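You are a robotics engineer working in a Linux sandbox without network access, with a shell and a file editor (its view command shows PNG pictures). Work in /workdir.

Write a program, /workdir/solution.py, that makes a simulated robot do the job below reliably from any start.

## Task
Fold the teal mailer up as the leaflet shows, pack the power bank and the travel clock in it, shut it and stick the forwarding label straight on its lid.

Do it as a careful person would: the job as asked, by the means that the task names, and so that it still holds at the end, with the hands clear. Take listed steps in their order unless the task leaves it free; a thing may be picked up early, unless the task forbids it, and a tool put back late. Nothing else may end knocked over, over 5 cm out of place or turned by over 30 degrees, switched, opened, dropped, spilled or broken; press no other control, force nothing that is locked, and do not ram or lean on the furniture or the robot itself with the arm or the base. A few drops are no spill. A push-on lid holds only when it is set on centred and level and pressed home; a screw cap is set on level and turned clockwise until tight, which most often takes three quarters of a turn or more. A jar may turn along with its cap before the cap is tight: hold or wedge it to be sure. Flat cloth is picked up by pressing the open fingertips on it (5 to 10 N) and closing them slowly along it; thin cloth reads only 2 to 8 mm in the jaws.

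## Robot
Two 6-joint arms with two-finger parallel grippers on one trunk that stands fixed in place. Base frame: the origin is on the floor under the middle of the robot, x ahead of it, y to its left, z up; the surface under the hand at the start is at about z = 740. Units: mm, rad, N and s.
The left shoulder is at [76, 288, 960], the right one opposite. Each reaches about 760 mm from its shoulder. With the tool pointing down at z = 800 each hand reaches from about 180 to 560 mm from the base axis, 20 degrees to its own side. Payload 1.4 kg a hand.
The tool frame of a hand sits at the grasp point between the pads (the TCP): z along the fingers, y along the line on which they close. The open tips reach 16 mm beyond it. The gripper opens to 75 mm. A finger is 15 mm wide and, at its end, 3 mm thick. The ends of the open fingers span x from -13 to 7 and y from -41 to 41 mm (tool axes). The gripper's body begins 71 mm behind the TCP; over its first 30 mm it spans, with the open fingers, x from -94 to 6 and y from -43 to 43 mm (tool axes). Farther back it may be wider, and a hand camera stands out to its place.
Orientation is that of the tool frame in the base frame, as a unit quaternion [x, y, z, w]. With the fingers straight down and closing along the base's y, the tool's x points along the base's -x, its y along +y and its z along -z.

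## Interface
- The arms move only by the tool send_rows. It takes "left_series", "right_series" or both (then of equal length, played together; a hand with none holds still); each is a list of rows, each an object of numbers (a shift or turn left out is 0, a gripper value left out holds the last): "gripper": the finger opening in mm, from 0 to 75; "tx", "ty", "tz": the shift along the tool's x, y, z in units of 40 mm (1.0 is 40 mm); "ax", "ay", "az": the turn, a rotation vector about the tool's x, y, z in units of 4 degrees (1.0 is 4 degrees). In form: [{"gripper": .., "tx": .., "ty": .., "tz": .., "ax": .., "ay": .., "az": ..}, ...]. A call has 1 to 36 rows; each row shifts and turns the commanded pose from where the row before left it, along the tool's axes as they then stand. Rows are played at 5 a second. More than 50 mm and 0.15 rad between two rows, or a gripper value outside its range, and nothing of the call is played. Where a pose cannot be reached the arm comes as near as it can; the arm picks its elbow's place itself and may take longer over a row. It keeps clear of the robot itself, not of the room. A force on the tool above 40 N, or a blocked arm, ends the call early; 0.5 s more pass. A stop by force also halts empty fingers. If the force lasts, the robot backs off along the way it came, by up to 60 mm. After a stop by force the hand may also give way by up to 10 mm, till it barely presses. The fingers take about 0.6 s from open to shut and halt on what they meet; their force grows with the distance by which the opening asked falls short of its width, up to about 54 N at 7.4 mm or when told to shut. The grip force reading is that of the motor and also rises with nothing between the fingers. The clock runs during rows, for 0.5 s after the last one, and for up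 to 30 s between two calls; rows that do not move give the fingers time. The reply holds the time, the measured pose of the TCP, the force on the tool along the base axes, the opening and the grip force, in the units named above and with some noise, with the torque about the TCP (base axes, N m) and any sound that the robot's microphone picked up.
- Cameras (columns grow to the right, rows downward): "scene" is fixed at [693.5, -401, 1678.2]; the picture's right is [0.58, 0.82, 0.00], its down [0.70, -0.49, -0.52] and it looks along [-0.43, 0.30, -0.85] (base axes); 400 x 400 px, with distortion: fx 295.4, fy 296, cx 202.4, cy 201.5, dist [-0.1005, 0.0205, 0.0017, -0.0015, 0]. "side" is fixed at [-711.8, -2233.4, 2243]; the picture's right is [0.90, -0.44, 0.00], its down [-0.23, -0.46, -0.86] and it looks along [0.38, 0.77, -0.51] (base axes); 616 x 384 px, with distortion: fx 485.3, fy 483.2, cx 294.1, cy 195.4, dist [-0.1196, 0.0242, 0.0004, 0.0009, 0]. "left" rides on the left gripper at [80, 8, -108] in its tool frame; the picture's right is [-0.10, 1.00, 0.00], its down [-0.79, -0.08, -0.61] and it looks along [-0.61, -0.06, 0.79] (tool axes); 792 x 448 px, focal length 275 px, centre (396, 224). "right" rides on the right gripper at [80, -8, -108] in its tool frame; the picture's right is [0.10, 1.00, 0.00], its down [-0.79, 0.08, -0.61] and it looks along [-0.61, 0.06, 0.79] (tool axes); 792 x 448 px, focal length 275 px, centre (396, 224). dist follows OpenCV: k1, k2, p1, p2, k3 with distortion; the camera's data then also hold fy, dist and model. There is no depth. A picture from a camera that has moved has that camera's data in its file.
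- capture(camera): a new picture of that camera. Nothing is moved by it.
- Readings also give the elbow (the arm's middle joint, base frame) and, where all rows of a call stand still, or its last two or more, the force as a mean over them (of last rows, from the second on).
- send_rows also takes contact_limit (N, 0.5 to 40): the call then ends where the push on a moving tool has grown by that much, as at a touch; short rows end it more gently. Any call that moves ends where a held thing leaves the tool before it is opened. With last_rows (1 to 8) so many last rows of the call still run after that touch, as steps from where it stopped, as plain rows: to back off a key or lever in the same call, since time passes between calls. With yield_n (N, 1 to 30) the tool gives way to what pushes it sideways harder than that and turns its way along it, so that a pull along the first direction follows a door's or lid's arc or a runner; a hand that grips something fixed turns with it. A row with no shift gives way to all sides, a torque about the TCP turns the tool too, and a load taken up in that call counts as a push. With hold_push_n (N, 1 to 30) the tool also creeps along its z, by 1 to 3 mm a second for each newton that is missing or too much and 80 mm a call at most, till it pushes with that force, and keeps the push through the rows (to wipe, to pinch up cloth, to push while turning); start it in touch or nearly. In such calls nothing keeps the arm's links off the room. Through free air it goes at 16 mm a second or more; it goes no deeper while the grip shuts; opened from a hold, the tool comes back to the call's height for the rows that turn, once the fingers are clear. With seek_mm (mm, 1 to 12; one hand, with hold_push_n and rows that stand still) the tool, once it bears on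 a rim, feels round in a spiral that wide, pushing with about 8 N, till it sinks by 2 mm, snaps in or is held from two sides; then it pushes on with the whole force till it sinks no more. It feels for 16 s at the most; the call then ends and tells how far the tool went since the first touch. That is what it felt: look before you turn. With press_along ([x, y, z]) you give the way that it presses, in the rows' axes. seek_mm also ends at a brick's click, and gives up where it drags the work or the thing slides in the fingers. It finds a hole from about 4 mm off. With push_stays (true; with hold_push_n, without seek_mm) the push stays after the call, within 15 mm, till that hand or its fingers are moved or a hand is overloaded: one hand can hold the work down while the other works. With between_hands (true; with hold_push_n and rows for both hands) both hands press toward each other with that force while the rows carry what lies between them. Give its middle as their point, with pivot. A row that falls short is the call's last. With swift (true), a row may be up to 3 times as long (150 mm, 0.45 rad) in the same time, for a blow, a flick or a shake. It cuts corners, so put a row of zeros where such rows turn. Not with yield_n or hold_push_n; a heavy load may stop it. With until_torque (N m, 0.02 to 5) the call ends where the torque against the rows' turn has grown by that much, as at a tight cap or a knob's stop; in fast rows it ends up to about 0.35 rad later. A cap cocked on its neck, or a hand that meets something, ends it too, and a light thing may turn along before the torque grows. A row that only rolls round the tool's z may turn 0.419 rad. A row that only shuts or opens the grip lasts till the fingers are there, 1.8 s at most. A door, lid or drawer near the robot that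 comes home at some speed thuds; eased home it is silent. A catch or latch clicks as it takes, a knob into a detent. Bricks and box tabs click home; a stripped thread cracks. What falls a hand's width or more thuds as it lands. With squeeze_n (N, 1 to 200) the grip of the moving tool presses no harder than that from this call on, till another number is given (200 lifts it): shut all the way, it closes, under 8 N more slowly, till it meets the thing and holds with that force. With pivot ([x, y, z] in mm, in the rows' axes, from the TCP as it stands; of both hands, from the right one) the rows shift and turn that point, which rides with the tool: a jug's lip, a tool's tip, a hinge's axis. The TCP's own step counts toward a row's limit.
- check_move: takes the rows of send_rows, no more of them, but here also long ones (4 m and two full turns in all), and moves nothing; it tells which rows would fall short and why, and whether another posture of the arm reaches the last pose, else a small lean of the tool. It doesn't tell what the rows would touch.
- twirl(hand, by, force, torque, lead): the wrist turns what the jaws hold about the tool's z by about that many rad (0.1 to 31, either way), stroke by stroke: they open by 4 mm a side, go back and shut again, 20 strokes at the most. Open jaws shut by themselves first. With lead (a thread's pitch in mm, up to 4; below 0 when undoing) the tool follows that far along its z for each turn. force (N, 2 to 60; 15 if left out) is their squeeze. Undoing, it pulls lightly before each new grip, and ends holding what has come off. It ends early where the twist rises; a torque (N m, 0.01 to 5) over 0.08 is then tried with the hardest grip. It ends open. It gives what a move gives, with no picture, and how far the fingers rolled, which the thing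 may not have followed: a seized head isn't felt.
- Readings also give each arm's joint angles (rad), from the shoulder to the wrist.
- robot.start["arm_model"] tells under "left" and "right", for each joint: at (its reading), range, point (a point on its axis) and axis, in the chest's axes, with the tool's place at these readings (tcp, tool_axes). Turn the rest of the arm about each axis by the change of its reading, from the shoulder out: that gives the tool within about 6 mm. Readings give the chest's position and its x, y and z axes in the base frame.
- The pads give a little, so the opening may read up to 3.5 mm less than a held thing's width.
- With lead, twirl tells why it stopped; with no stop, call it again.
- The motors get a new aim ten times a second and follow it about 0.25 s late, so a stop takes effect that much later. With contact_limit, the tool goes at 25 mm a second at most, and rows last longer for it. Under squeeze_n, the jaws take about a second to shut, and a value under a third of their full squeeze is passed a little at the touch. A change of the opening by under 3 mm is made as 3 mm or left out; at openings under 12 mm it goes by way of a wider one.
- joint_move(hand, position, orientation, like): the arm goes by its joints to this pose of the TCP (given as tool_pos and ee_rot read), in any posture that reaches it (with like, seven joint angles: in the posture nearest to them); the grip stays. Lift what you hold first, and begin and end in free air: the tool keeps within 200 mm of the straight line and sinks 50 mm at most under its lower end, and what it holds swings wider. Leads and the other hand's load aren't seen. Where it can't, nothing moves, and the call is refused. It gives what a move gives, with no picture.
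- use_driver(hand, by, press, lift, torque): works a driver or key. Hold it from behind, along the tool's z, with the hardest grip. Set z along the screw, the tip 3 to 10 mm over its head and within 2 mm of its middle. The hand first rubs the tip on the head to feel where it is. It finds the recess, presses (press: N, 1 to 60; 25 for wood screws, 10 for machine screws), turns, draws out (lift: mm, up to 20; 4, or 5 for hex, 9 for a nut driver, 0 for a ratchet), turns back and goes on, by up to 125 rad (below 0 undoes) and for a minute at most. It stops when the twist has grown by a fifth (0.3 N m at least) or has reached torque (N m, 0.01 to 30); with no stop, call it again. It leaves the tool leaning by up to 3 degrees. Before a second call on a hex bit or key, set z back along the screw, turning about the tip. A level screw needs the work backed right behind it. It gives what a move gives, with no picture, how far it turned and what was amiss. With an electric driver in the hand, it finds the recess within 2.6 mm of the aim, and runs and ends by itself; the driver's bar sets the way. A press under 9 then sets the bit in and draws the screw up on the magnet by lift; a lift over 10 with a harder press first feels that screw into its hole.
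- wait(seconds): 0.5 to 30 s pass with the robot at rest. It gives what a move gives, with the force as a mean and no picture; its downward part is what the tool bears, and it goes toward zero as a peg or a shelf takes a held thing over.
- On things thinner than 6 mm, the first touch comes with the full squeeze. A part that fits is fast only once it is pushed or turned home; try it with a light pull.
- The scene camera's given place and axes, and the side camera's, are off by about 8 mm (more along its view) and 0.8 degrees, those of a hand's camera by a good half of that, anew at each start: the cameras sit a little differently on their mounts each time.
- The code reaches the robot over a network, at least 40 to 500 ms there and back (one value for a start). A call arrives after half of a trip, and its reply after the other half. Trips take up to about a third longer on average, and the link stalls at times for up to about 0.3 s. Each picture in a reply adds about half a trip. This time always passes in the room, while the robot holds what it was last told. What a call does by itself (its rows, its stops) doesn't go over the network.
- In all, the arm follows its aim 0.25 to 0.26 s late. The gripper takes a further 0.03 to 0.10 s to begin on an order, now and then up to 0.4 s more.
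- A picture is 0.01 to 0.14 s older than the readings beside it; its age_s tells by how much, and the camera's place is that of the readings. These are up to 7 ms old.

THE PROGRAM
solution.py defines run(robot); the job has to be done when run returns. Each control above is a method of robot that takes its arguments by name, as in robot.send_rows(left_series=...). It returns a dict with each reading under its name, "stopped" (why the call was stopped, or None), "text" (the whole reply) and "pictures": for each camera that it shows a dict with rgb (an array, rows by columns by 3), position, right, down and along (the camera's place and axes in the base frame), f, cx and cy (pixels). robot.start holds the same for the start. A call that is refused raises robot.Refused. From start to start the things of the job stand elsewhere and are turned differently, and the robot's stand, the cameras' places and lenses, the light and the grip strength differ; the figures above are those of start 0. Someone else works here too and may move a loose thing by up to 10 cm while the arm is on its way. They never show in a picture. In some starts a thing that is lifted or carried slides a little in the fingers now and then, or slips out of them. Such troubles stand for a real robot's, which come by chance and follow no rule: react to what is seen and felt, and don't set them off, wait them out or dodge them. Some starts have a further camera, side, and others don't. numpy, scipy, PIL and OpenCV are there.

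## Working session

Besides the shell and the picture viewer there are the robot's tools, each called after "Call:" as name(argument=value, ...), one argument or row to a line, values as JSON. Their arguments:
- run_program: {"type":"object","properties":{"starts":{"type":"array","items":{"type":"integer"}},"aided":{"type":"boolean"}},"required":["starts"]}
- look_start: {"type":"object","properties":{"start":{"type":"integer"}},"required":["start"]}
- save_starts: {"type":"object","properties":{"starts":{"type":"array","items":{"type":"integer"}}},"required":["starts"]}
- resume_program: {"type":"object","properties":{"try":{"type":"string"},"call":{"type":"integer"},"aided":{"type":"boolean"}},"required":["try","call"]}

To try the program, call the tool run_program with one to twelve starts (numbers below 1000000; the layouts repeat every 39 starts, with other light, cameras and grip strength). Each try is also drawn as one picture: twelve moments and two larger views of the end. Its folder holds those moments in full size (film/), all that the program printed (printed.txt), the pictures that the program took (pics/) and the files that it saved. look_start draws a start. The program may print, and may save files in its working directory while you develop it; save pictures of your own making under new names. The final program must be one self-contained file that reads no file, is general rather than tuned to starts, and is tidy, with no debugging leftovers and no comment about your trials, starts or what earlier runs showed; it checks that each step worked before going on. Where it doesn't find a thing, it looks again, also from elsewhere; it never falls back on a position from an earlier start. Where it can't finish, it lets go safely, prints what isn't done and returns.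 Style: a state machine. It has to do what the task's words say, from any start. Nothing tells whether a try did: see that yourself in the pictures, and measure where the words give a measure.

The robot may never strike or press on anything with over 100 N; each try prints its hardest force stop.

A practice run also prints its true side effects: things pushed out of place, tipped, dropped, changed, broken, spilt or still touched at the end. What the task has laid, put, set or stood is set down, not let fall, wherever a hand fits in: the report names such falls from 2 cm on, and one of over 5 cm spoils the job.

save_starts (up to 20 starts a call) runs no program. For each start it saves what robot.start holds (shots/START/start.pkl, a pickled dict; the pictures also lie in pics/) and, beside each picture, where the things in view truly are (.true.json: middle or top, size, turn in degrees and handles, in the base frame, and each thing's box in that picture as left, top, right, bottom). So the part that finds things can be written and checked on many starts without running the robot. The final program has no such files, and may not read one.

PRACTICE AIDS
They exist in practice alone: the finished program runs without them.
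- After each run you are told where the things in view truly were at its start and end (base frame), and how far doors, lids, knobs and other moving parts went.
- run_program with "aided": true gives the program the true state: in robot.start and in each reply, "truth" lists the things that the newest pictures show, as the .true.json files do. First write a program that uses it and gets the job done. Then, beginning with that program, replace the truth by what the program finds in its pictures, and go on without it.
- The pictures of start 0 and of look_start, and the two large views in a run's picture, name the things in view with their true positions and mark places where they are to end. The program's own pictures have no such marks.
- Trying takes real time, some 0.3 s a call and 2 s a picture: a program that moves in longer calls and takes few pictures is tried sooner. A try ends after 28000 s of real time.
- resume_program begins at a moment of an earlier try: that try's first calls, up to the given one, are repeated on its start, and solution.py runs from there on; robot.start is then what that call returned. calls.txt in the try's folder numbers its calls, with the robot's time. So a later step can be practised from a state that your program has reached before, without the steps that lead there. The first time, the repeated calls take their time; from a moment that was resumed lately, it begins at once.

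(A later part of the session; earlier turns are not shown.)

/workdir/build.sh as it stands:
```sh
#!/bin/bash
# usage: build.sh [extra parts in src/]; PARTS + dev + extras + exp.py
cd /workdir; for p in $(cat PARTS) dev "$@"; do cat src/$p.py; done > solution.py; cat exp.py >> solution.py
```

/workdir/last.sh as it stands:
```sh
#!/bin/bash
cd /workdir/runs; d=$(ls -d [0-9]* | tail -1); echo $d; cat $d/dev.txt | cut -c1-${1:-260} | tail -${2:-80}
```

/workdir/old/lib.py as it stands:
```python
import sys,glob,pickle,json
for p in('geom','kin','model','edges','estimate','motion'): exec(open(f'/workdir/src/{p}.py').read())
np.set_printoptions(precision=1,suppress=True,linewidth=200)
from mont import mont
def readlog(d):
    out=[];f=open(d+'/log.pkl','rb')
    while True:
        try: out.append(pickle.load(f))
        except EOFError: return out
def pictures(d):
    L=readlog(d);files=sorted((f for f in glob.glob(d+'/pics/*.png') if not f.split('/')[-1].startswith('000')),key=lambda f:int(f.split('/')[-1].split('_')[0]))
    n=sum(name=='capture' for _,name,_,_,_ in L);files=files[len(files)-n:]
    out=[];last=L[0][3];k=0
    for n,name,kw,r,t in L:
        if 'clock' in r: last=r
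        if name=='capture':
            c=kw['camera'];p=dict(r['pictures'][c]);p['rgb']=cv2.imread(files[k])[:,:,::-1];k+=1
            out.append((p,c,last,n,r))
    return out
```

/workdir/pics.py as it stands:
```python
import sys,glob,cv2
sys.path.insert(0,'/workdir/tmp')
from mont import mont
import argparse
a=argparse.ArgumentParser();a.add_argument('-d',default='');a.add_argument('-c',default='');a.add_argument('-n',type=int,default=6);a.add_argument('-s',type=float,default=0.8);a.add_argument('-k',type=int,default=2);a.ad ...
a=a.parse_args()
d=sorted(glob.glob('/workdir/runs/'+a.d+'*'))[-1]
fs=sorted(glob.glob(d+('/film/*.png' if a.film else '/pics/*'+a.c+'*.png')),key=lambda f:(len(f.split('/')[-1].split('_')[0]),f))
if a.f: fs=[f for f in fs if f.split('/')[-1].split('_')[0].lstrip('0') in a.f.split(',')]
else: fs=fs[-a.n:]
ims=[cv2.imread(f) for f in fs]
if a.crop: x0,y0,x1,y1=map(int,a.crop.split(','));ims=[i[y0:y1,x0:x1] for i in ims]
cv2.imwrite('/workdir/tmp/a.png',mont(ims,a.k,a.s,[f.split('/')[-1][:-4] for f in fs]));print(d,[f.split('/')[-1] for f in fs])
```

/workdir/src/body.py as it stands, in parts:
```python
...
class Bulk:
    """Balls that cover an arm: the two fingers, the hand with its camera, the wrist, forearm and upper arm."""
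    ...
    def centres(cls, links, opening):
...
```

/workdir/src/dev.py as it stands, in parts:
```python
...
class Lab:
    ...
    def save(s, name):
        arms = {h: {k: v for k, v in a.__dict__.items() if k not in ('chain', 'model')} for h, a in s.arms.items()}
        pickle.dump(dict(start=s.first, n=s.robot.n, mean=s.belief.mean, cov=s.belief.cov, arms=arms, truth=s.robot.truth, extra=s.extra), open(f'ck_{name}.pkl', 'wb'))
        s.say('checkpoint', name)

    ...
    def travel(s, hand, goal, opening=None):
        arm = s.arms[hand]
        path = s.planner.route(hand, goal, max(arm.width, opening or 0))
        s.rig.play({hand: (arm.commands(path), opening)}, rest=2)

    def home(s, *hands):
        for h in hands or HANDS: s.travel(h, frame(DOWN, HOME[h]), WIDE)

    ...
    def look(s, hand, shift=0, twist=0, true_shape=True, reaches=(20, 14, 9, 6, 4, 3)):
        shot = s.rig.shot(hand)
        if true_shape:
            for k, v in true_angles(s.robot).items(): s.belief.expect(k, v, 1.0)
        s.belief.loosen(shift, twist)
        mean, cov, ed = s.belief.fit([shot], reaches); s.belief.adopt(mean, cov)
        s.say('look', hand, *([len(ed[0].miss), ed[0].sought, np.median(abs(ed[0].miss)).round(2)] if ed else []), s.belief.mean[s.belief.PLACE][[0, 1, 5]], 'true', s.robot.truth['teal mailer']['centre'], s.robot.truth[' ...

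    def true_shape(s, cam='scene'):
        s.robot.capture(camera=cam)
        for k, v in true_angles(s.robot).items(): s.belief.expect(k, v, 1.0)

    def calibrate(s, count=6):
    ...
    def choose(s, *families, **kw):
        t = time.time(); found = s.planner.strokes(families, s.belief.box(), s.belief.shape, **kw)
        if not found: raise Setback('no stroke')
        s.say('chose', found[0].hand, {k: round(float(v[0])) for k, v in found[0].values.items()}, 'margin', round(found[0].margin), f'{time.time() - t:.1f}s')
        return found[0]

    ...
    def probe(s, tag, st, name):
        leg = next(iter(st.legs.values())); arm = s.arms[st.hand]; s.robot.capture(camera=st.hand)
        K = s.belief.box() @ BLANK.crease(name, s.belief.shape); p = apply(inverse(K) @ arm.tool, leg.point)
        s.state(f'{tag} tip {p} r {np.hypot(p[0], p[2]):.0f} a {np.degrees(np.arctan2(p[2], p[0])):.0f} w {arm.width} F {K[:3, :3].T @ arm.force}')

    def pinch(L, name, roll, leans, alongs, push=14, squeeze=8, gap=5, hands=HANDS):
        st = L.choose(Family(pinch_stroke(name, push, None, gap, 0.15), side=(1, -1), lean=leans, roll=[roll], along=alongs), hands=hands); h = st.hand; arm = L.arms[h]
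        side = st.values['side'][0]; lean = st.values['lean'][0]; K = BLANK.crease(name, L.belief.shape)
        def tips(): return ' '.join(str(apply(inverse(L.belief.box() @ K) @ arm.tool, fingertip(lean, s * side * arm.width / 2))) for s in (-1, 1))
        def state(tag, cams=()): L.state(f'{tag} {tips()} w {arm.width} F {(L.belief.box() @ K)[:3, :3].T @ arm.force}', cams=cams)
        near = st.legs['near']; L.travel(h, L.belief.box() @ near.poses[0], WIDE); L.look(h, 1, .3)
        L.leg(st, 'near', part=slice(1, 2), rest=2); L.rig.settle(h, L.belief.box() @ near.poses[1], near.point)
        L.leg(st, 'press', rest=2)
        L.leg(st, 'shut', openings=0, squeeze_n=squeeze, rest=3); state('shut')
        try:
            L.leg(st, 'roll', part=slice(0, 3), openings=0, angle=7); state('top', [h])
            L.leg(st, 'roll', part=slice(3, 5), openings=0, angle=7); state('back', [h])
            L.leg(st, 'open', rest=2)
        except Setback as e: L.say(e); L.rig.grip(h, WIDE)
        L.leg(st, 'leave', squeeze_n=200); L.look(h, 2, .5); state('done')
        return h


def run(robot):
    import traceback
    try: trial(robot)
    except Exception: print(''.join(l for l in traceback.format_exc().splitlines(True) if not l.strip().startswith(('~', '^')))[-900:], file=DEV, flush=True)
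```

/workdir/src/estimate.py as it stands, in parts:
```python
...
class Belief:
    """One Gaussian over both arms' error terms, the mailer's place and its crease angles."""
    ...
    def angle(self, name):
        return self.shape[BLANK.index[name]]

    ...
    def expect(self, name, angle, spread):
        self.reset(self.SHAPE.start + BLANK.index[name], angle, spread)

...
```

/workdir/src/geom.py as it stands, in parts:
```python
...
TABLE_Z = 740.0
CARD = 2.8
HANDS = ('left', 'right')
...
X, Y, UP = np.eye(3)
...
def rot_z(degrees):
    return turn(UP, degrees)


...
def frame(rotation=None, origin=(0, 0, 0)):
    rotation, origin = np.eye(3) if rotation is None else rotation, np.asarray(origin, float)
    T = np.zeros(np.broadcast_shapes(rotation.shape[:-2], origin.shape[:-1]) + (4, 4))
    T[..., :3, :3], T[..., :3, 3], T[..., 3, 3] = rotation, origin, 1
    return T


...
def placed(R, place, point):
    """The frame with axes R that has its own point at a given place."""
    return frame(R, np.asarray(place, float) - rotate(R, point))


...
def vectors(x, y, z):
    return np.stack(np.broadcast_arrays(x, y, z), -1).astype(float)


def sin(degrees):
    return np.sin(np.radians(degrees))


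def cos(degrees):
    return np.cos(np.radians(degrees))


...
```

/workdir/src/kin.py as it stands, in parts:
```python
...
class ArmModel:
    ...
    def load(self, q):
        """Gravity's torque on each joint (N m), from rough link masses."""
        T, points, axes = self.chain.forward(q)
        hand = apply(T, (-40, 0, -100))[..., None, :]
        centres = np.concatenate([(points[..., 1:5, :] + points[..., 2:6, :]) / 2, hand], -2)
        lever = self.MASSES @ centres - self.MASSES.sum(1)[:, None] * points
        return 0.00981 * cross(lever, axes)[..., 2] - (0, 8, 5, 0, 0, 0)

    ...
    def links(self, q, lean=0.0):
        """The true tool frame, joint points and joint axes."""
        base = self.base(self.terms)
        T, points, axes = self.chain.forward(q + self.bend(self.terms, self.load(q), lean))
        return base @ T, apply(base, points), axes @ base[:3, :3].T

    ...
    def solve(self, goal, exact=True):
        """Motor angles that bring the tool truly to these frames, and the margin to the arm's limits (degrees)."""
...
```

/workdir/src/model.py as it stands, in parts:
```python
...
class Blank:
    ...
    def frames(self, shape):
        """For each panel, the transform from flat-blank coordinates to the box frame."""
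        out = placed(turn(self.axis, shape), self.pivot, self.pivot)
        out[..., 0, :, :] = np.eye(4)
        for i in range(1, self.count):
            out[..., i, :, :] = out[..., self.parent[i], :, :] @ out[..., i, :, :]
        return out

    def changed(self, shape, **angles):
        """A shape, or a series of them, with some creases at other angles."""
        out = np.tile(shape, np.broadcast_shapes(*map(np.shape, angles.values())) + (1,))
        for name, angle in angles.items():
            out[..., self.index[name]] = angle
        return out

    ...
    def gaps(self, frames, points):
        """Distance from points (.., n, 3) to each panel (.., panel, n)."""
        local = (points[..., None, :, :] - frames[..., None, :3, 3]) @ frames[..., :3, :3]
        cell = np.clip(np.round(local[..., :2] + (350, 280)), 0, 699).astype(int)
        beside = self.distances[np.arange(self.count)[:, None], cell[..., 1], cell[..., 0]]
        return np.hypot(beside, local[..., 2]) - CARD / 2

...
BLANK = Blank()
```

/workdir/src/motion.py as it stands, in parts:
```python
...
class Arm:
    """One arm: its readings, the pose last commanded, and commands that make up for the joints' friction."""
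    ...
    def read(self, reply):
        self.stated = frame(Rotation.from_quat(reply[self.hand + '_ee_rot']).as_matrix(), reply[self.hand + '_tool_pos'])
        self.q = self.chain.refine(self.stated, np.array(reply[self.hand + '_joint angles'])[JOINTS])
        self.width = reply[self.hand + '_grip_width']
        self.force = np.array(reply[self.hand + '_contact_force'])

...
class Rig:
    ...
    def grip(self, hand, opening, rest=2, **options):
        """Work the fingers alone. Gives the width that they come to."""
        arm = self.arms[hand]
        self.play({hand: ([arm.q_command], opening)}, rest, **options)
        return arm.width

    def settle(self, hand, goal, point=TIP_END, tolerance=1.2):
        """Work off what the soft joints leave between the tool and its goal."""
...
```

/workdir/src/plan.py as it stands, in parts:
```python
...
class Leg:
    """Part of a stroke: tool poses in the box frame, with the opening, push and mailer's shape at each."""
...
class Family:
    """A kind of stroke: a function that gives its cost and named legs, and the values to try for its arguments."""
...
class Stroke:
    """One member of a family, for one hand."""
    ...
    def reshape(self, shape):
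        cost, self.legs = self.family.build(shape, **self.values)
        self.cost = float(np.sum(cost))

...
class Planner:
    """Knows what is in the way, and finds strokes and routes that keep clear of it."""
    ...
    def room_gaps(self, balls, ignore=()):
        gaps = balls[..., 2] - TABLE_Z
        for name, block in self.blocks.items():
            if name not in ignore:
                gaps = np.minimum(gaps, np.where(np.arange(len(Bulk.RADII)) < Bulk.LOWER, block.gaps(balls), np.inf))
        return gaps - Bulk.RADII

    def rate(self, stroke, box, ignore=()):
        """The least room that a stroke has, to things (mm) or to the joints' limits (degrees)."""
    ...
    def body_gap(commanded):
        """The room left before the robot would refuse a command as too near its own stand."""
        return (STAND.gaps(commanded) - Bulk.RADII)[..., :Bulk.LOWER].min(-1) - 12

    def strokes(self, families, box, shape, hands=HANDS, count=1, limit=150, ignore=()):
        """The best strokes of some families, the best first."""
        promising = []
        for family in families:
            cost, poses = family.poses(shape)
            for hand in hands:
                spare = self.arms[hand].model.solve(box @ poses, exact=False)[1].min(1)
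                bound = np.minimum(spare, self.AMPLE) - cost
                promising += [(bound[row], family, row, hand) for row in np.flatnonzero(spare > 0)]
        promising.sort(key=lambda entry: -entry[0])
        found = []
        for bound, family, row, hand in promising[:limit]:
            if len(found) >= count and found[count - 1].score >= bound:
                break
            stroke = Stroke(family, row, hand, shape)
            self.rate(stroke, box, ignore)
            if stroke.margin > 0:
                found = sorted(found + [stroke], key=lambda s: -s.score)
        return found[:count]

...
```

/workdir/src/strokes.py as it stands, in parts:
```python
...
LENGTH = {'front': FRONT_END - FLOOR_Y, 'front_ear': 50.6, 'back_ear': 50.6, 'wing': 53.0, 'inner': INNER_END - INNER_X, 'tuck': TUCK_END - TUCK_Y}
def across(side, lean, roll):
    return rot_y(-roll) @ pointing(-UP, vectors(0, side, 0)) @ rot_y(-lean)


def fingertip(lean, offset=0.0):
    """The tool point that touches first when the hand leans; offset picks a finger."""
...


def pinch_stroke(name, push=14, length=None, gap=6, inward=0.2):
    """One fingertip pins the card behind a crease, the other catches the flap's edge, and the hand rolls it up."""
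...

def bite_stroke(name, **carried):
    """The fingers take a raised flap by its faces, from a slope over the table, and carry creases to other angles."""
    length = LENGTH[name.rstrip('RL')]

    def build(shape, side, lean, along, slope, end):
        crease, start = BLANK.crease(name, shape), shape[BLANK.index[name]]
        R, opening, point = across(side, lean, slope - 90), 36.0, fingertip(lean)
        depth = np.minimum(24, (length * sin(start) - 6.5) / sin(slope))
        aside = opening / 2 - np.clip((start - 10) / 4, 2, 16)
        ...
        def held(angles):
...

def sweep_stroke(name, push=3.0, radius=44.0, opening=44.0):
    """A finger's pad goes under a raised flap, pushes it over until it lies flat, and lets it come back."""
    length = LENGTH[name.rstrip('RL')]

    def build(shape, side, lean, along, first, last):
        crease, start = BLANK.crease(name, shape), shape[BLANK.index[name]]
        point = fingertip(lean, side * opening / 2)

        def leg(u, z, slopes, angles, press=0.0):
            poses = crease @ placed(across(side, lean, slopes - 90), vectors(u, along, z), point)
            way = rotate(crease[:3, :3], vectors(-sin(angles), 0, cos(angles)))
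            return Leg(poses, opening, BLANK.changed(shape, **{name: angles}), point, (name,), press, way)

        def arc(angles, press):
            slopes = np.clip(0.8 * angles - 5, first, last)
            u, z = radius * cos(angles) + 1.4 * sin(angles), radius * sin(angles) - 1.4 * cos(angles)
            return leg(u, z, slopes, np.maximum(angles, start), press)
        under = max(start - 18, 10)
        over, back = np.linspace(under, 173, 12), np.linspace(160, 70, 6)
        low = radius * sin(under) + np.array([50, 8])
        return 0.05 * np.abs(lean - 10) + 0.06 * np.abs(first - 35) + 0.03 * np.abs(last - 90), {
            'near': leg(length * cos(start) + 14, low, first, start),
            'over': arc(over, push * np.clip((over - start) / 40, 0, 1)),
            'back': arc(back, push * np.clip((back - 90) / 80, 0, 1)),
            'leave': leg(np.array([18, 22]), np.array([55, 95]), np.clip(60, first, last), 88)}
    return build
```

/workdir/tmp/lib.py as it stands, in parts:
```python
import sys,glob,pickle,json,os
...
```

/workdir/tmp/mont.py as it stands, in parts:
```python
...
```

Call:
resume_program(
  try="038_start2",
  call=82,
  aided=true,
)

```text
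start 2: the program ran to its end; ended at 258 s after 48 calls; force stops 0; side effects: none; picture: runs/040_start2/film.png
truly, at the start (base frame, mm): teal mailer middle [462.0, 54.0, 741.0], turned -120.0 degrees; power bank middle [536.0, -214.0, 748.0], turned -172.0 degrees; teal mailer inside top [465.0, 51.0, 743.0], turned -120.0 degrees; travel clock middle [294.0, -224.0, 749.0], turned 139.0 degrees; forwarding label middle [518.0, 338.0, 815.0], turned -56.0 degrees; teal mailer right inner wall middle [367.0, -110.0, 741.0], turned to 0.0 degrees (shut 90.0, open 0.0); teal mailer right front ear middle [332.0, 2.0, 741.0], turned to -0.0 degrees (shut 90.0, open 0.0); teal mailer front wall middle [386.0, 98.0, 741.0], turned to 0.0 degrees (shut 90.0, open 0.0); teal mailer right wall top middle [384.0, -80.0, 741.0], turned to -0.0 degrees (shut 90.0, open 0.0); teal mailer right outer wall middle [401.0, -50.0, 741.0], turned to -0.0 degrees (shut 90.0, open 0.0); teal mailer left front ear middle [442.0, 192.0, 741.0], turned to -0.0 degrees (shut 90.0, open 0.0); teal mailer right back ear middle [481.0, -85.0, 741.0], turned to -0.0 degrees (shut 90.0, open 0.0); teal mailer left outer wall middle [522.0, 157.0, 741.0], turned to -0.0 degrees (shut 90.0, open 0.0); teal mailer right lid wing middle [562.0, -121.0, 741.0], turned to 0.0 degrees (shut 90.0, open 0.0); teal mailer left wall top middle [540.0, 187.0, 741.0], turned to -0.0 degrees (shut 90.0, open 0.0); teal mailer back wall middle [538.0, 9.0, 741.0], turned to -0.0 degrees (shut 90.0, open 0.0)
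truly, at the end (base frame, mm): teal mailer middle [471.0, 63.0, 741.0], turned -123.0 degrees; power bank middle [536.0, -214.0, 748.0], turned -172.0 degrees; teal mailer inside top [474.0, 61.0, 743.0], turned -123.0 degrees; travel clock middle [294.0, -224.0, 749.0], turned 139.0 degrees; forwarding label middle [518.0, 338.0, 815.0], turned -56.0 degrees; teal mailer left front ear middle [467.0, 196.0, 765.0], turned to 0.8 degrees (shut 90.0, open 0.0); teal mailer front wall middle [407.0, 104.0, 766.0], turned to 51.3 degrees (shut 90.0, open 0.0); teal mailer right inner wall middle [369.0, -96.0, 742.0], turned to -0.0 degrees (shut 90.0, open 0.0); label feeder middle [558.0, 364.0, 777.0], turned -56.0 degrees; teal mailer right wall top middle [387.0, -68.0, 742.0], turned to -0.0 degrees (shut 90.0, open 0.0); teal mailer right front ear middle [356.0, 8.0, 771.0], turned to 23.8 degrees (shut 90.0, open 0.0); teal mailer left outer wall middle [536.0, 164.0, 742.0], turned to 0.1 degrees (shut 90.0, open 0.0); teal mailer left wall top middle [554.0, 193.0, 742.0], turned to -0.0 degrees (shut 90.0, open 0.0); teal mailer right outer wall middle [406.0, -38.0, 742.0], turned to 0.3 degrees (shut 90.0, open 0.0); teal mailer left inner wall middle [573.0, 222.0, 742.0], turned to -0.0 degrees (shut 90.0, open 0.0); teal mailer right back ear middle [485.0, -76.0, 742.0], turned to 0.2 degrees (shut 90.0, open 0.0)
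truly, parts that move: teal mailer right inner wall turns from 90 (shut) to 0 (open) degrees: 0 at the start, 0 to 0 on the way, -0 at the end; teal mailer right front ear turns from 90 (shut) to 0 (open) degrees: -0 at the start, -0 to 24.1 on the way, 23.8 at the end; teal mailer front wall turns from 90 (shut) to 0 (open) degrees: 0 at the start, 0 to 92.9 on the way, 51.3 at the end; teal mailer right wall top turns from 90 (shut) to 0 (open) degrees: -0 at the start, -0 to -0 on the way, -0 at the end; teal mailer right outer wall turns from 90 (shut) to 0 (open) degrees: -0 at the start, -0 to 1.3 on the way, 0.3 at the end; teal mailer left front ear turns from 90 (shut) to 0 (open) degrees: -0 at the start, -0 to 0.8 on the way, 0.8 at the end; teal mailer right back ear turns from 90 (shut) to 0 (open) degrees: -0 at the start, -0 to 0.2 on the way, 0.2 at the end; teal mailer left outer wall turns from 90 (shut) to 0 (open) degrees: -0 at the start, -0 to 0.8 on the way, 0.1 at the end
```

```bash
cd /workdir && ./last.sh
```

```text
040_start2
82 pair left {'side': 1, 'lean': 0, 'along': -40, 'first': 38, 'last': 85} 16 hold {'x': 50, 'y': 0, 'facing': 225, 'lean': 30} 15 score 12 0.7s
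87 look left 162 227 0.13 [ 468.2   65.4 -119.5] true [466.0, 57.0, 742.0] -121.0
89 near tip [ 70.1 -40.   17. ] r 72 a 14 w 44.1 F [2.5 0.3 3.6] | [466.0, 57.0, 742.0] -121.0 0 front=27 front_earL=1 front_earR=24
91 over tip [ 47.5 -40.9   3.4] r 48 a 4 w 44.1 F [ 1.4 -0.2  3.3] | [466.0, 57.0, 742.0] -121.0 0 front=27 front_earL=1 front_earR=24
93 over tip [ 40.1 -42.1  17.9] r 44 a 24 w 44.1 F [ 1.2 -1.1 -4.6] | [466.0, 57.0, 742.0] -121.0 1 back=1 front=28 front_earL=1 front_earR=24
95 over tip [ 32.8 -42.8  30.6] r 45 a 43 w 44.1 F [ 2.4 -1.  -4.4] | [466.0, 57.0, 746.0] -121.0 4 back=4 front=32 front_earL=1 front_earR=24
97 over tip [ 26.6 -42.3  34.6] r 44 a 52 w 44.1 F [ 3.7 -0.7 -4. ] | [466.0, 57.0, 747.0] -121.0 6 back=6 front=36 front_earL=1 front_earR=24 outerR=1
99 over tip [ 13.1 -44.1  44. ] r 46 a 73 w 44.1 F [ 1.3 -1.1 -4.9] | [469.0, 57.0, 753.0] -122.0 12 back=12 front=38 front_earL=1 front_earR=24 outerL=1 outerR=1
101 over tip [  8.4 -44.1  43.1] r 44 a 79 w 44.1 F [ 7.  -1.1  0.9] | [470.0, 58.0, 753.0] -122.0 12 back=11 front=48 front_earL=1 front_earR=24 outerL=1 outerR=1
103 over tip [  2.4 -43.7  42.1] r 42 a 87 w 44.1 F [ 9.2 -0.8  1.3] | [470.0, 58.0, 753.0] -122.0 11 back=11 front=60 front_earL=1 front_earR=24 outerL=1 outerR=1
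105 over tip [ -2.3 -43.6  38.2] r 38 a 93 w 44.1 F [ 9.4 -0.6  1.3] | [470.0, 58.0, 750.0] -122.0 9 back=9 front=76 front_earL=1 front_earR=24 outerL=1 outerR=1
107 over tip [ -3.6 -43.3  30.8] r 31 a 97 w 44.5 F [10.6 -0.5  2.1] | [470.0, 58.0, 746.0] -122.0 5 back=5 front=83 front_earL=1 front_earR=24 outerL=1 outerR=1
109 over tip [ -5.6 -43.3  20.9] r 22 a 105 w 44.5 F [12.8 -0.6  2.8] | [470.0, 58.0, 742.0] -122.0 0 back_earL=1 front=92 front_earL=1 outerL=1 outerR=1
111 over tip [ -6.  -42.1  13.5] r 15 a 114 w 44.5 F [12.1 -0.9  4.2] | [470.0, 58.0, 741.0] -122.0 0 back_earL=1 front=93 front_earL=1 outerL=1 outerR=1
113 over tip [ -4.1 -40.4   2.1] r 5 a 153 w 44.1 F [13.2 -0.6  5.3] | [470.0, 58.0, 741.0] -122.0 0 front=91 front_earL=1 front_earR=24 outerL=1 outerR=1
115 back tip [ -5.2 -40.9   3.7] r 6 a 145 w 44.1 F [-3.7 -4.   0.6] | [470.0, 58.0, 742.0] -122.0 0 front=91 front_earL=1 front_earR=24 outerL=1 outerR=1
117 back tip [ -5.7 -40.9  15.7] r 17 a 110 w 44.1 F [-3.3 -2.9 -1.5] | [470.0, 58.0, 748.0] -122.0 6 back=6 front=83 front_earL=1 front_earR=24 outerL=1 outerR=1
119 back tip [ -6.6 -41.1  27.6] r 28 a 104 w 44.1 F [-2.9 -1.8 -2.3] | [471.0, 58.0, 753.0] -122.0 12 back=12 front=75 front_earL=1 front_earR=24 outerL=1 outerR=1
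121 back tip [ -0.8 -36.7  38.4] r 38 a 91 w 44.1 F [-3.9 -0.5 -1. ] | [471.0, 58.0, 750.0] -122.0 9 back=9 front=70 front_earL=1 front_earR=24 outerL=1 outerR=1
123 back tip [ 15.5 -35.2  37. ] r 40 a 67 w 44.1 F [-3.5  0.1 -1.3] | [470.0, 58.0, 744.0] -122.0 3 back=3 front=62 front_earL=1 front_earR=24 outerL=1 outerR=1
125 back tip [ 25.4 -36.9  34.2] r 43 a 53 w 44.1 F [-4.5 -0.7 -2.8] | [470.0, 58.0, 742.0] -122.0 0 front=53 front_earL=1 front_earR=24 outerL=1 outerR=1
127 left tip [ 18.6 -39.6  95.5] r 97 a 79 w 44.1 F [ 0.1  0.5 -2.3] | [470.0, 59.0, 742.0] -122.0 0 front=52 front_earL=1 front_earR=24
130 checkpoint front
```

```bash
cd /workdir
python3 - <<'E'
s=open('src/strokes.py').read()
a=s.index('def bite_stroke'); b=s.index('def sweep_stroke')
s=s[:a]+'''def held(name, lean, side, along, depth, angles):
    """The tool's frame, in a crease's frame, with a flap between its fingers."""
    reach = LENGTH[name.rstrip('RL')] - depth
    return placed(across(side, lean, angles - 90), vectors(reach * cos(angles), along, reach * sin(angles)), fingertip(lean))


def bite_legs(name, shape, side, lean, along, slope, opening=36.0):
    """The fingers come down a slope, one under a raised flap and one over it, and shut. Also gives their depth."""
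    length, crease, start = LENGTH[name.rstrip('RL')], BLANK.crease(name, shape), shape[BLANK.index[name]]
    R, point = across(side, lean, slope - 90), fingertip(lean)
    depth = np.minimum(24, (length * sin(start) - 4.0) / sin(slope))
    aside = opening / 2 - np.clip((start - 10) / 4, 2, 16)
    u = length * cos(start) - depth * cos(slope) - aside * sin(slope)
    z = length * sin(start) - depth * sin(slope) + aside * cos(slope)
    way = np.array([60, 34])
    outside = (u + way * cos(slope), z + way * sin(slope)) if start > 30 else (u + 26, z + np.array([40, 0]))
    return depth, {
        'near': Leg(crease @ placed(R, vectors(outside[0], along, outside[1]), point), opening, shape),
        'in': Leg(crease @ placed(R, vectors(u, along, z), point), opening, shape, touches=(name,)),
        'shut': Leg(crease @ held(name, lean, side, along, depth, slope), 0.0, shape, touches=(name,))}


def wall_stroke(ear):
    """A hand takes an ear by its faces, and by it folds the ear's wall right over and back upright."""
    wall = ear.split('_')[0]

    def build(shape, side, lean, along, slope, middle, last):
        depth, legs = bite_legs(ear, shape, side, lean, along, slope)

        def leg(angles, opening=0.0, back=0.0):
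            bends = middle + np.where(angles < 90, slope - middle, middle - last) * cos(angles)
            poses = BLANK.crease(ear, BLANK.changed(shape, **{wall: angles})) @ held(ear, lean, side, along, depth, bends)
            return Leg(poses @ frame(None, -np.reshape(back, (-1, 1)) * UP), opening,
                       BLANK.changed(shape, **{wall: angles, ear: bends}), touches=(ear,))
        legs.update(over=leg(np.linspace(14, 176, 12)), back=leg(np.linspace(160, 92, 5)),
                    leave=leg(np.array([92, 92]), 36.0, [15, 50]))
        return 0.08 * np.abs(slope - 35) + 0.05 * np.abs(last), legs
    return build


'''+s[b:]
open('src/strokes.py','w').write(s)
E
cat > tmp/lay.py <<'E'
from lib import *
import time
st=pickle.load(open('/workdir/shots/3/start.pkl','rb'));A={h:Arm(h,st) for h in HANDS}
B=Belief({h:A[h].model for h in HANDS});P=Planner(A,B)
FLAT=np.zeros(BLANK.count)
def box(x,y,yaw): return frame(rot_z(yaw),(x,y,TABLE_Z+CARD/2))
def show(s): return s.hand[0]+' '+' '.join(f'{k}={v[0]:.0f}' for k,v in s.values.items())+f' m={s.margin:.0f} s={s.score:.0f}'
def nm(i): return 'tip' if i%18<7 and i<36 else 'fin' if i<36 else 'palm' if i<48 else 'cyl' if i<53 else 'cam' if i<60 else 'wrist' if i<65 else 'arm'
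def explain(s,bx):
    arm=A[s.hand]
    for n,leg in s.legs.items():
        q,spare=arm.model.solve(bx@leg.poses,exact=False);balls=Bulk.centres(arm.model.links(q),leg.openings)
        card=BLANK.gaps(bx@BLANK.frames(leg.shape),balls)-Bulk.RADII+Bulk.AT_WORK;card[:,leg.touches,:Bulk.FINGERS]=np.inf
        room=P.room_gaps(balls)+Bulk.AT_WORK;i=np.unravel_index(card.argmin(),card.shape);j=np.unravel_index(room.argmin(),room.shape)
        print(f'  {n}: spare {spare.min():.0f}@{spare.argmin()} q{np.degrees(q[spare.argmin()]).round()} card {card.min():.0f}@{i[0]} {BLANK.names[i[1]]} {nm(i[2])} room {room.min():.0f}@{j[0]} {nm(j[1])} body {P.body_gap(balls).min():.0f}')
def best(fam,bx,shape,hands=HANDS,limit=300):
    out=[]
    cost,poses=fam.poses(shape)
    for h in hands:
        spare=A[h].model.solve(bx@poses,exact=False)[1].min(1);bound=np.minimum(spare,14)-cost
        for r in np.argsort(-bound)[:limit]:
            if out and max(o.score for o in out)>=bound[r]: break
            s=Stroke(fam,r,h,shape);P.rate(s,bx);out.append(s)
    return max(out,key=lambda s:s.score)
E
cat > tmp/w1.py <<'E'
from lay import *
for ear,shape,al in (('back_earR',BLANK.changed(FLAT,back_earR=22),(75,85,95)),('front_earR',BLANK.changed(FLAT,front_earR=22,back=92),(-75,-85,-95))):
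  fam=Family(wall_stroke(ear),side=(1,-1),lean=(-40,-30,-20,-10),along=al,slope=(40,50,60),middle=(-20,0,20),last=(-30,-45,-60))
  for p in ((450,40,-135),(462,54,-120),(480,0,-150),(500,60,-135)):
    s=best(fam,box(*p),shape,['right']);print(ear,p,show(s))
  explain(s,box(*p))
E
cd tmp && time python3 w1.py
```

```text
back_earR (450, 40, -135) r side=-1 lean=-30 along=95 slope=60 middle=-20 last=-45 m=4 s=-0
back_earR (462, 54, -120) r side=-1 lean=-30 along=95 slope=50 middle=-20 last=-30 m=2 s=-1
back_earR (480, 0, -150) r side=-1 lean=-30 along=95 slope=60 middle=-20 last=-30 m=3 s=-1
back_earR (500, 60, -135) r side=-1 lean=-30 along=95 slope=60 middle=-20 last=-30 m=4 s=0
  near: spare 38@0 q[ 7. 55. 80. 43. 49. 45.] card 19@1 back_earR tip room 11@1 fin body 223
  in: spare 29@0 q[ 9. 64. 72. 40. 49. 48.] card 15@0 wingR fin room 10@0 fin body 241
  shut: spare 26@0 q[10. 63. 69. 43. 49. 49.] card 34@0 wingR fin room 33@0 palm body 250
  over: spare 31@11 q[ 53.  51. 132. -57. 124. -81.] card 4@4 wingR fin room 7@11 palm body 17
  back: spare 40@1 q[ 40.  34. 135. -39.  95. -61.] card 6@4 wingR fin room 14@4 cam body 58
  leave: spare 39@1 q[ 12.  27. 133. -26.  47. -35.] card 20@0 wingR fin room 22@0 cam body 169
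front_earR (450, 40, -135) r side=1 lean=-20 along=-95 slope=60 middle=0 last=-30 m=-16 s=-20
front_earR (462, 54, -120) r side=1 lean=-30 along=-75 slope=60 middle=0 last=-30 m=-9 s=-12
front_earR (480, 0, -150) r side=1 lean=-30 along=-95 slope=60 middle=20 last=-30 m=-3 s=-7
front_earR (500, 60, -135) r side=1 lean=-30 along=-95 slope=60 middle=20 last=-30 m=-3 s=-6
  near: spare 43@1 q[ 69.  48. 106.  13. 129. -62.] card 20@1 front_earR tip room 11@1 fin body 5
  in: spare 43@0 q[ 68.  51.  99.  15. 129. -64.] card 37@0 front tip room 11@0 fin body 19
  shut: spare 44@0 q[ 68.  50.  96.  19. 128. -65.] card 47@0 front tip room 34@0 palm body 34
  over: spare 31@7 q[ 33.  37. 140. -57.  68.  19.] card -3@11 back_earR fin room 4@6 cam body 69
  back: spare 31@3 q[ 33.  37. 140. -57.  67.   9.] card -2@0 wingR palm room 6@3 cam body 71
  leave: spare 28@1 q[ 30.  24. 147. -46.  60. -16.] card 37@0 wingR palm room 17@0 cam body 97
real	0m33.400s
user	0m33.094s
sys	0m0.372s
```

```bash
cd /workdir && python3 - <<'E'
s=open('src/dev.py').read()
s=s.replace("L.leg(st, 'shut', openings=0, squeeze_n","L.leg(st, 'shut', openings=54, squeeze_n").replace("openings=0, angle=7","openings=54, angle=7")
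s=s.replace("\n\ndef run(robot):","""
    def bite(L, w, name):
        near = w.legs['near']; L.travel(w.hand, L.belief.box() @ near.poses[0], near.openings[0]); L.look(w.hand, 2, .5); w.reshape(L.belief.shape); near = w.legs['near']
        L.leg(w, 'near', part=slice(1, 2), rest=2); L.rig.settle(w.hand, L.belief.box() @ near.poses[1], near.point)
        L.leg(w, 'in', step=6, rest=1); L.probe('in', w, name)
        L.leg(w, 'shut', rest=3); L.probe('shut', w, name)


def run(robot):""")
open('src/dev.py','w').write(s)
E
cat > exp.py <<'E'


def trial(robot):
    L = Lab(robot, '/workdir/runs/037_start2/ck_cal.pkl')
    h = L.pinch('back_earR', 38, (0, 10, 20), (80,))
    if L.belief.angle('back_earR') < 1: L.belief.expect('back_earR', 18, 1)
    L.save('ear')
    w = L.choose(Family(wall_stroke('back_earR'), side=(-1,), lean=(-30, -20), along=(85, 95), slope=(45, 52, 60), middle=(-20, 0), last=(-30, -45)))
    if h != w.hand: L.home(h)
    L.bite(w, 'back_earR')
    for i in range(0, 12, 2): L.leg(w, 'over', part=slice(i, i + 2), step=10); L.probe('over', w, 'back')
    for i in (0, 2, 4): L.leg(w, 'back', part=slice(i, i + 2), step=10); L.probe('back', w, 'back')
    L.rig.grip(w.hand, 36); L.leg(w, 'leave'); L.probe('left', w, 'back')
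    L.true_shape(); L.save('back')
E
./build.sh && python3 dry.py 2
```

```text
  File "/workdir/solution.py", line 1346, in run
  File "/workdir/solution.py", line 1352, in trial
  File "/workdir/solution.py", line 1321, in pinch
  File "/workdir/solution.py", line 1297, in choose
    if not found: raise Setback('no stroke')
<run_path>.Setback: no strokeTraceback (most recent call last):
  File "/workdir/dry.py", line 44, in <module>
    try: S['run'](f);print('dry ok, clock',round(f.clock))
                                                 ^^^^^^^
AttributeError: 'Fake' object has no attribute 'clock'
```

```bash
cd /workdir && cat > tmp/w2.py <<'E'
from lay import *
fam=Family(pinch_stroke('back_earR',14,None,5,.15),side=(1,-1),lean=(-10,0,10,20,30),roll=(25,38),along=(72,80,90))
for p in ((450,40,-135),(462,54,-120),(480,0,-150),(500,60,-135)):
    for h in HANDS: s=best(fam,box(*p),FLAT,[h]);print(p,show(s))
    if p[0]==462: explain(s,box(*p))
E
cd tmp && time python3 w2.py
```

```text
(450, 40, -135) l side=-1 lean=20 roll=38 along=72 m=10 s=5
(450, 40, -135) r side=-1 lean=30 roll=25 along=90 m=-2 s=-11
(462, 54, -120) l side=-1 lean=30 roll=38 along=72 m=9 s=4
(462, 54, -120) r side=-1 lean=30 roll=25 along=72 m=-6 s=-15
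  near: spare 48@0 q[ 34.  42.  88.  34. 115.  61.] card 27@1 outerR tip room 22@1 tip body 164
  press: spare 52@0 q[ 34.  47.  91.  26. 115.  61.] card 19@2 outerR tip room 11@2 tip body 164
  shut: spare 51@0 q[ 34.  48.  90.  26. 115.  61.] card 21@0 outerR tip room 13@0 tip body 165
  roll: spare -6@1 q[ 38.  87.  14.  91. 127.  65.] card 20@1 floor tip room 14@1 tip body 174
  open: spare 27@0 q[ 36.  57.  70.  48. 121.  62.] card 22@0 floor tip room 15@0 tip body 172
  leave: spare 25@0 q[ 36.  55.  69.  52. 121.  62.] card 41@0 floor tip room 40@0 tip body 171
(480, 0, -150) l side=-1 lean=30 roll=25 along=72 m=9 s=1
(480, 0, -150) r side=1 lean=-10 roll=25 along=90 m=-3 s=-12
(500, 60, -135) l side=-1 lean=30 roll=38 along=72 m=9 s=4
(500, 60, -135) r side=1 lean=-10 roll=25 along=72 m=-24 s=-32
real	0m1.420s
user	0m1.242s
sys	0m0.379s
```

```bash
cd /workdir && sed -i "s/L.pinch('back_earR', 38, (0, 10, 20), (80,))/L.pinch('back_earR', 35, (20, 25, 30), (76,))/" exp.py && ./build.sh && python3 dry.py 2
```

```text
40 chose left {'side': -1, 'lean': 25, 'roll': 35, 'along': 76} margin 11 0.0s
  File "/workdir/solution.py", line 1346, in run
  File "/workdir/solution.py", line 1355, in trial
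  File "/workdir/solution.py", line 1297, in choose
    if not found: raise Setback('no stroke')
<run_path>.Setback: no stroke
dry ok, clock 27
```

```bash
cd /workdir && sed -i "s/def strokes(self, families, box, shape, hands=HANDS, count=1, limit=150, ignore=()):/def strokes(self, families, box, shape, hands=HANDS, count=1, limit=150, ignore=(), least=0):/; s/if stroke.margin > 0:/if stroke.margin > least:/" src/plan.py && sed -i "s/last=(-30, -45)))/last=(-30, -45)), least=-10)/" exp.py && ./build.sh && python3 dry.py 2
```

```text
40 chose left {'side': -1, 'lean': 25, 'roll': 35, 'along': 76} margin 11 0.1s
55 chose right {'side': -1, 'lean': -30, 'along': 85, 'slope': 60, 'middle': -20, 'last': -30} margin -7 0.9s
dry ok, clock 71
```

Call:
resume_program(
  try="037_start2",
  call=40,
  aided=true,
)

```text
start 2: the program ran to its end; ended at 180 s after 48 calls; force stops 0; side effects: none; picture: runs/041_start2/film.png
truly, at the start (base frame, mm): teal mailer middle [462.0, 54.0, 741.0], turned -120.0 degrees; power bank middle [536.0, -214.0, 748.0], turned -172.0 degrees; teal mailer inside top [465.0, 51.0, 743.0], turned -120.0 degrees; travel clock middle [294.0, -224.0, 749.0], turned 139.0 degrees; forwarding label middle [518.0, 338.0, 815.0], turned -56.0 degrees; teal mailer right inner wall middle [367.0, -110.0, 741.0], turned to 0.0 degrees (shut 90.0, open 0.0); teal mailer right front ear middle [332.0, 2.0, 741.0], turned to -0.0 degrees (shut 90.0, open 0.0); teal mailer front wall middle [386.0, 98.0, 741.0], turned to 0.0 degrees (shut 90.0, open 0.0); teal mailer right wall top middle [384.0, -80.0, 741.0], turned to -0.0 degrees (shut 90.0, open 0.0); teal mailer right outer wall middle [401.0, -50.0, 741.0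], turned to -0.0 degrees (shut 90.0, open 0.0); teal mailer left front ear middle [442.0, 192.0, 741.0], turned to -0.0 degrees (shut 90.0, open 0.0); teal mailer right back ear middle [481.0, -85.0, 741.0], turned to -0.0 degrees (shut 90.0, open 0.0); teal mailer left outer wall middle [522.0, 157.0, 741.0], turned to -0.0 degrees (shut 90.0, open 0.0); teal mailer right lid wing middle [562.0, -121.0, 741.0], turned to 0.0 degrees (shut 90.0, open 0.0); teal mailer left wall top middle [540.0, 187.0, 741.0], turned to -0.0 degrees (shut 90.0, open 0.0); teal mailer back wall middle [538.0, 9.0, 741.0], turned to -0.0 degrees (shut 90.0, open 0.0)
truly, at the end (base frame, mm): teal mailer middle [467.0, 77.0, 742.0], turned -123.0 degrees; power bank middle [554.0, -190.0, 748.0], turned -173.0 degrees; teal mailer inside top [471.0, 75.0, 743.0], turned -123.0 degrees; travel clock middle [294.0, -224.0, 749.0], turned 139.0 degrees; forwarding label middle [518.0, 338.0, 815.0], turned -56.0 degrees; teal mailer right back ear middle [480.0, -61.0, 749.0], turned to 17.7 degrees (shut 90.0, open 0.0); teal mailer right inner wall middle [363.0, -81.0, 741.0], turned to -0.0 degrees (shut 90.0, open 0.0); teal mailer right wall top middle [382.0, -52.0, 741.0], turned to 0.0 degrees (shut 90.0, open 0.0); teal mailer right lid wing middle [558.0, -103.0, 742.0], turned to 0.1 degrees (shut 90.0, open 0.0); teal mailer right outer wall middle [401.0, -23.0, 741.0], turned to -0.0 degrees (shut 90.0, open 0.0); teal mailer back wall middle [541.0, 29.0, 741.0], turned to 0.0 degrees (shut 90.0, open 0.0); teal mailer lid middle [613.0, -19.0, 742.0], turned to 0.0 degrees (shut 90.0, open 0.0); teal mailer right front ear middle [335.0, 33.0, 742.0], turned to 0.0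 degrees (shut 90.0, open 0.0); teal mailer tuck flap middle [682.0, -64.0, 742.0], turned to -0.0 degrees (shut 90.0, open 0.0); teal mailer front wall middle [394.0, 125.0, 742.0], turned to -0.0 degrees (shut 90.0, open 0.0); teal mailer left lid wing middle [669.0, 65.0, 742.0], turned to 0.0 degrees (shut 90.0, open 0.0)
truly, parts that move: teal mailer right inner wall turns from 90 (shut) to 0 (open) degrees: 0 at the start, 0 to 0 on the way, -0 at the end; teal mailer right front ear turns from 90 (shut) to 0 (open) degrees: -0 at the start, -0 to -0 on the way, 0 at the end; teal mailer front wall turns from 90 (shut) to 0 (open) degrees: 0 at the start, 0 to 0 on the way, -0 at the end; teal mailer right wall top turns from 90 (shut) to 0 (open) degrees: -0 at the start, -0 to -0 on the way, 0 at the end; teal mailer right outer wall turns from 90 (shut) to 0 (open) degrees: -0 at the start, -0 to 0.3 on the way, -0 at the end; teal mailer left front ear turns from 90 (shut) to 0 (open) degrees: -0 at the start, -0 to -0 on the way, -0 at the end; teal mailer right back ear turns from 90 (shut) to 0 (open) degrees: -0 at the start, -0 to 48.1 on the way, 17.7 at the end; teal mailer left outer wall turns from 90 (shut) to 0 (open) degrees: -0 at the start, -0 to -0 on the way, 0 at the end
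```

```bash
cd /workdir && ./last.sh; python3 pics.py -c right -n 12 -k 3 -s 0.55 > /dev/null
```

```text
041_start2
40 chose left {'side': -1, 'lean': 25, 'roll': 35, 'along': 76} margin 11 0.0s
42 look left 199 224 0.14 [ 463.9   62.1 -118.6] true [462.0, 54.0, 741.0] -120.0
48 shut [-17.9  75.   -2.3] [53.  75.2 -4.6] w 71.0 F [ 3.2  1.6 17.1] | [461.0, 53.0, 742.0] -120.0 0 
50 top [-15.4  75.4  -2.1] [31.1 75.3 32.8] w 58.1 F [ 1.8 -3.6 16.8] | [463.0, 55.0, 742.0] -120.0 0 back_earR=48
52 back [-9.5 75.1 -2.3] [44.  74.8 13.6] w 55.8 F [ 1.3 -6.1 17.5] | [464.0, 57.0, 742.0] -120.0 0 back_earR=20
55 look left 184 227 0.15 [ 465.    64.5 -118.7] true [464.0, 58.0, 742.0] -120.0
55 done [-14.2  73.8  52. ] [60.2 74.  61.1] w 74.9 F [-0.8  0.6 -2.4] | [464.0, 58.0, 742.0] -120.0 0 back_earR=20
55 checkpoint ear
55 chose right {'side': -1, 'lean': -30, 'along': 85, 'slope': 52, 'middle': -20, 'last': -30} margin -8 1.4s
58 look right 237 340 0.21 [ 466.3   66.4 -118.6] true [464.0, 58.0, 742.0] -120.0
64 in tip [21.  85.9 28.1] r 35 a 53 w 35.9 F [ 3.9 -3.   6.4] | [468.0, 77.0, 742.0] -123.0 0 back_earR=20
66 shut tip [18.6 77.1 22.8] r 29 a 51 w 0.0 F [ 3.7 -5.8  1.6] | [468.0, 77.0, 742.0] -123.0 0 back_earR=20
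68 over tip [   8.7 -110.3   28.1] r 29 a 73 w 0.0 F [ 5.1  3.9 -2.9] | [467.0, 77.0, 741.0] -123.0 0 back_earR=18
70 over tip [   1.4 -116.1   23.4] r 23 a 87 w 0.0 F [ 1.7  2.9 -0.9] | [467.0, 77.0, 741.0] -123.0 0 back_earR=18
72 over tip [  11.1 -113.6   25.8] r 28 a 67 w 0.0 F [-3.9 -2.   2.6] | [467.0, 77.0, 741.0] -123.0 0 back_earR=18
74 over tip [  -5.6 -117.3   22.2] r 23 a 104 w 0.0 F [ 2.8  2.6 -2.9] | [467.0, 77.0, 741.0] -123.0 0 back_earR=18
76 over tip [ -21.4 -116.8   20. ] r 29 a 137 w 0.0 F [0.8 0.6 2. ] | [467.0, 77.0, 741.0] -123.0 0 back_earR=18
78 over tip [ -27.  -115.9    8.5] r 28 a 163 w 0.0 F [ 0.2 -0.7  4.3] | [467.0, 77.0, 742.0] -123.0 0 back_earR=18
80 back tip [  -8.8 -110.5   31.8] r 33 a 105 w 0.0 F [-0.5 -0.6 -3.5] | [467.0, 77.0, 742.0] -123.0 0 back_earR=18
82 back tip [   6.8 -113.2   27.7] r 28 a 76 w 0.0 F [-3.4 -2.3  1.9] | [467.0, 77.0, 742.0] -123.0 0 back_earR=18
84 back tip [  13.  -114.3   24.3] r 28 a 62 w 0.0 F [-3.6 -2.3  1.7] | [467.0, 77.0, 742.0] -123.0 0 back_earR=18
87 left tip [  26.2 -153.2   49.4] r 56 a 62 w 35.9 F [ 3.2  2.5 -3.1] | [467.0, 77.0, 742.0] -123.0 0 back_earR=18
88 checkpoint back
```

```bash
cd /workdir && cat > exp.py <<'E'


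def trial(robot):
    L = Lab(robot); L.calibrate(); L.save('cal')
    h = L.pinch('back_earR', 35, (10, 20, 25, 30), (76,))
    if L.belief.angle('back_earR') < 1: L.belief.expect('back_earR', 18, 1)
    L.save('ear')
    w = L.choose(Family(wall_stroke('back_earR'), side=(-1,), lean=(-30, -20), along=(85, 95), slope=(45, 52, 60), middle=(-20, 0), last=(-30, -45)), least=-6)
    if h != w.hand: L.home(h)
    L.bite(w, 'back_earR')
    for i in range(0, 12, 2): L.leg(w, 'over', part=slice(i, i + 2), step=10); L.probe('over', w, 'back')
    for i in (0, 2, 4): L.leg(w, 'back', part=slice(i, i + 2), step=10); L.probe('back', w, 'back')
    L.rig.grip(w.hand, 36); L.leg(w, 'leave'); L.probe('left', w, 'back')
    L.true_shape(); L.save('back')
E
cat > tmp/w2.py <<'E'
from lay import *
fam=Family(pinch_stroke('back_earR',14,None,5,.15),side=(1,-1),lean=(-10,0,10,20,30),roll=(35,),along=(72,80,90))
f2=Family(wall_stroke('back_earR'), side=(-1,), lean=(-30, -20), along=(85, 95), slope=(45, 52, 60), middle=(-20, 0), last=(-30, -45))
for p in ((417,-26,-120),(384,2,-111),(384,-31,-106),(479,-70,-103),(416,50,-107)):
    for h in HANDS: s=best(fam,box(*p),FLAT,[h]);print(p,show(s))
    s=best(f2,box(*p),BLANK.changed(FLAT,back_earR=20),['right']);print(p,show(s))
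    if p[0]==417: explain(s,box(*p))
E
cd tmp && time python3 w2.py
```

```text
(417, -26, -120) l side=-1 lean=30 roll=35 along=72 m=8 s=2
(417, -26, -120) r side=-1 lean=30 roll=35 along=72 m=12 s=6
(417, -26, -120) r side=-1 lean=-30 along=95 slope=60 middle=-20 last=-45 m=6 s=1
  near: spare 21@0 q[-2. 58. 73. 67. 52. 14.] card 21@1 back_earR tip room 11@1 fin body 199
  in: spare 25@0 q[ 1. 66. 69. 62. 51. 17.] card 15@0 wingR fin room 11@0 fin body 212
  shut: spare 23@0 q[ 2. 64. 67. 64. 51. 18.] card 36@0 wingR fin room 36@0 palm body 220
  over: spare 15@11 q[  41.   35.  160.  -63.  103. -101.] card 6@4 wingR fin room 10@5 cam body 27
  back: spare 19@0 q[ 31.  21. 156. -40.  85. -97.] card 9@4 wingR fin room 15@4 cam body 78
  leave: spare 23@1 q[ -7.  29. 122.  24.  31. -85.] card 22@0 wingR fin room 22@0 cam body 182
(384, 2, -111) l side=-1 lean=30 roll=35 along=72 m=9 s=3
(384, 2, -111) r side=-1 lean=30 roll=35 along=72 m=12 s=6
(384, 2, -111) r side=-1 lean=-30 along=95 slope=60 middle=-20 last=-45 m=6 s=2
(384, -31, -106) l side=-1 lean=30 roll=35 along=72 m=3 s=-3
(384, -31, -106) r side=-1 lean=20 roll=35 along=72 m=12 s=6
(384, -31, -106) r side=-1 lean=-30 along=95 slope=45 middle=0 last=-45 m=1 s=-2
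(479, -70, -103) l side=-1 lean=30 roll=35 along=72 m=-43 s=-49
(479, -70, -103) r side=-1 lean=30 roll=35 along=72 m=11 s=5
(479, -70, -103) r side=-1 lean=-20 along=85 slope=45 middle=0 last=-30 m=-26 s=-28
(416, 50, -107) l side=-1 lean=30 roll=35 along=72 m=9 s=3
(416, 50, -107) r side=-1 lean=30 roll=35 along=80 m=-7 s=-13
(416, 50, -107) r side=-1 lean=-30 along=85 slope=45 middle=0 last=-45 m=1 s=-2
real	0m3.232s
user	0m3.091s
sys	0m0.340s
```

```bash
cd /workdir && ./build.sh
```

```text
(no output)
```

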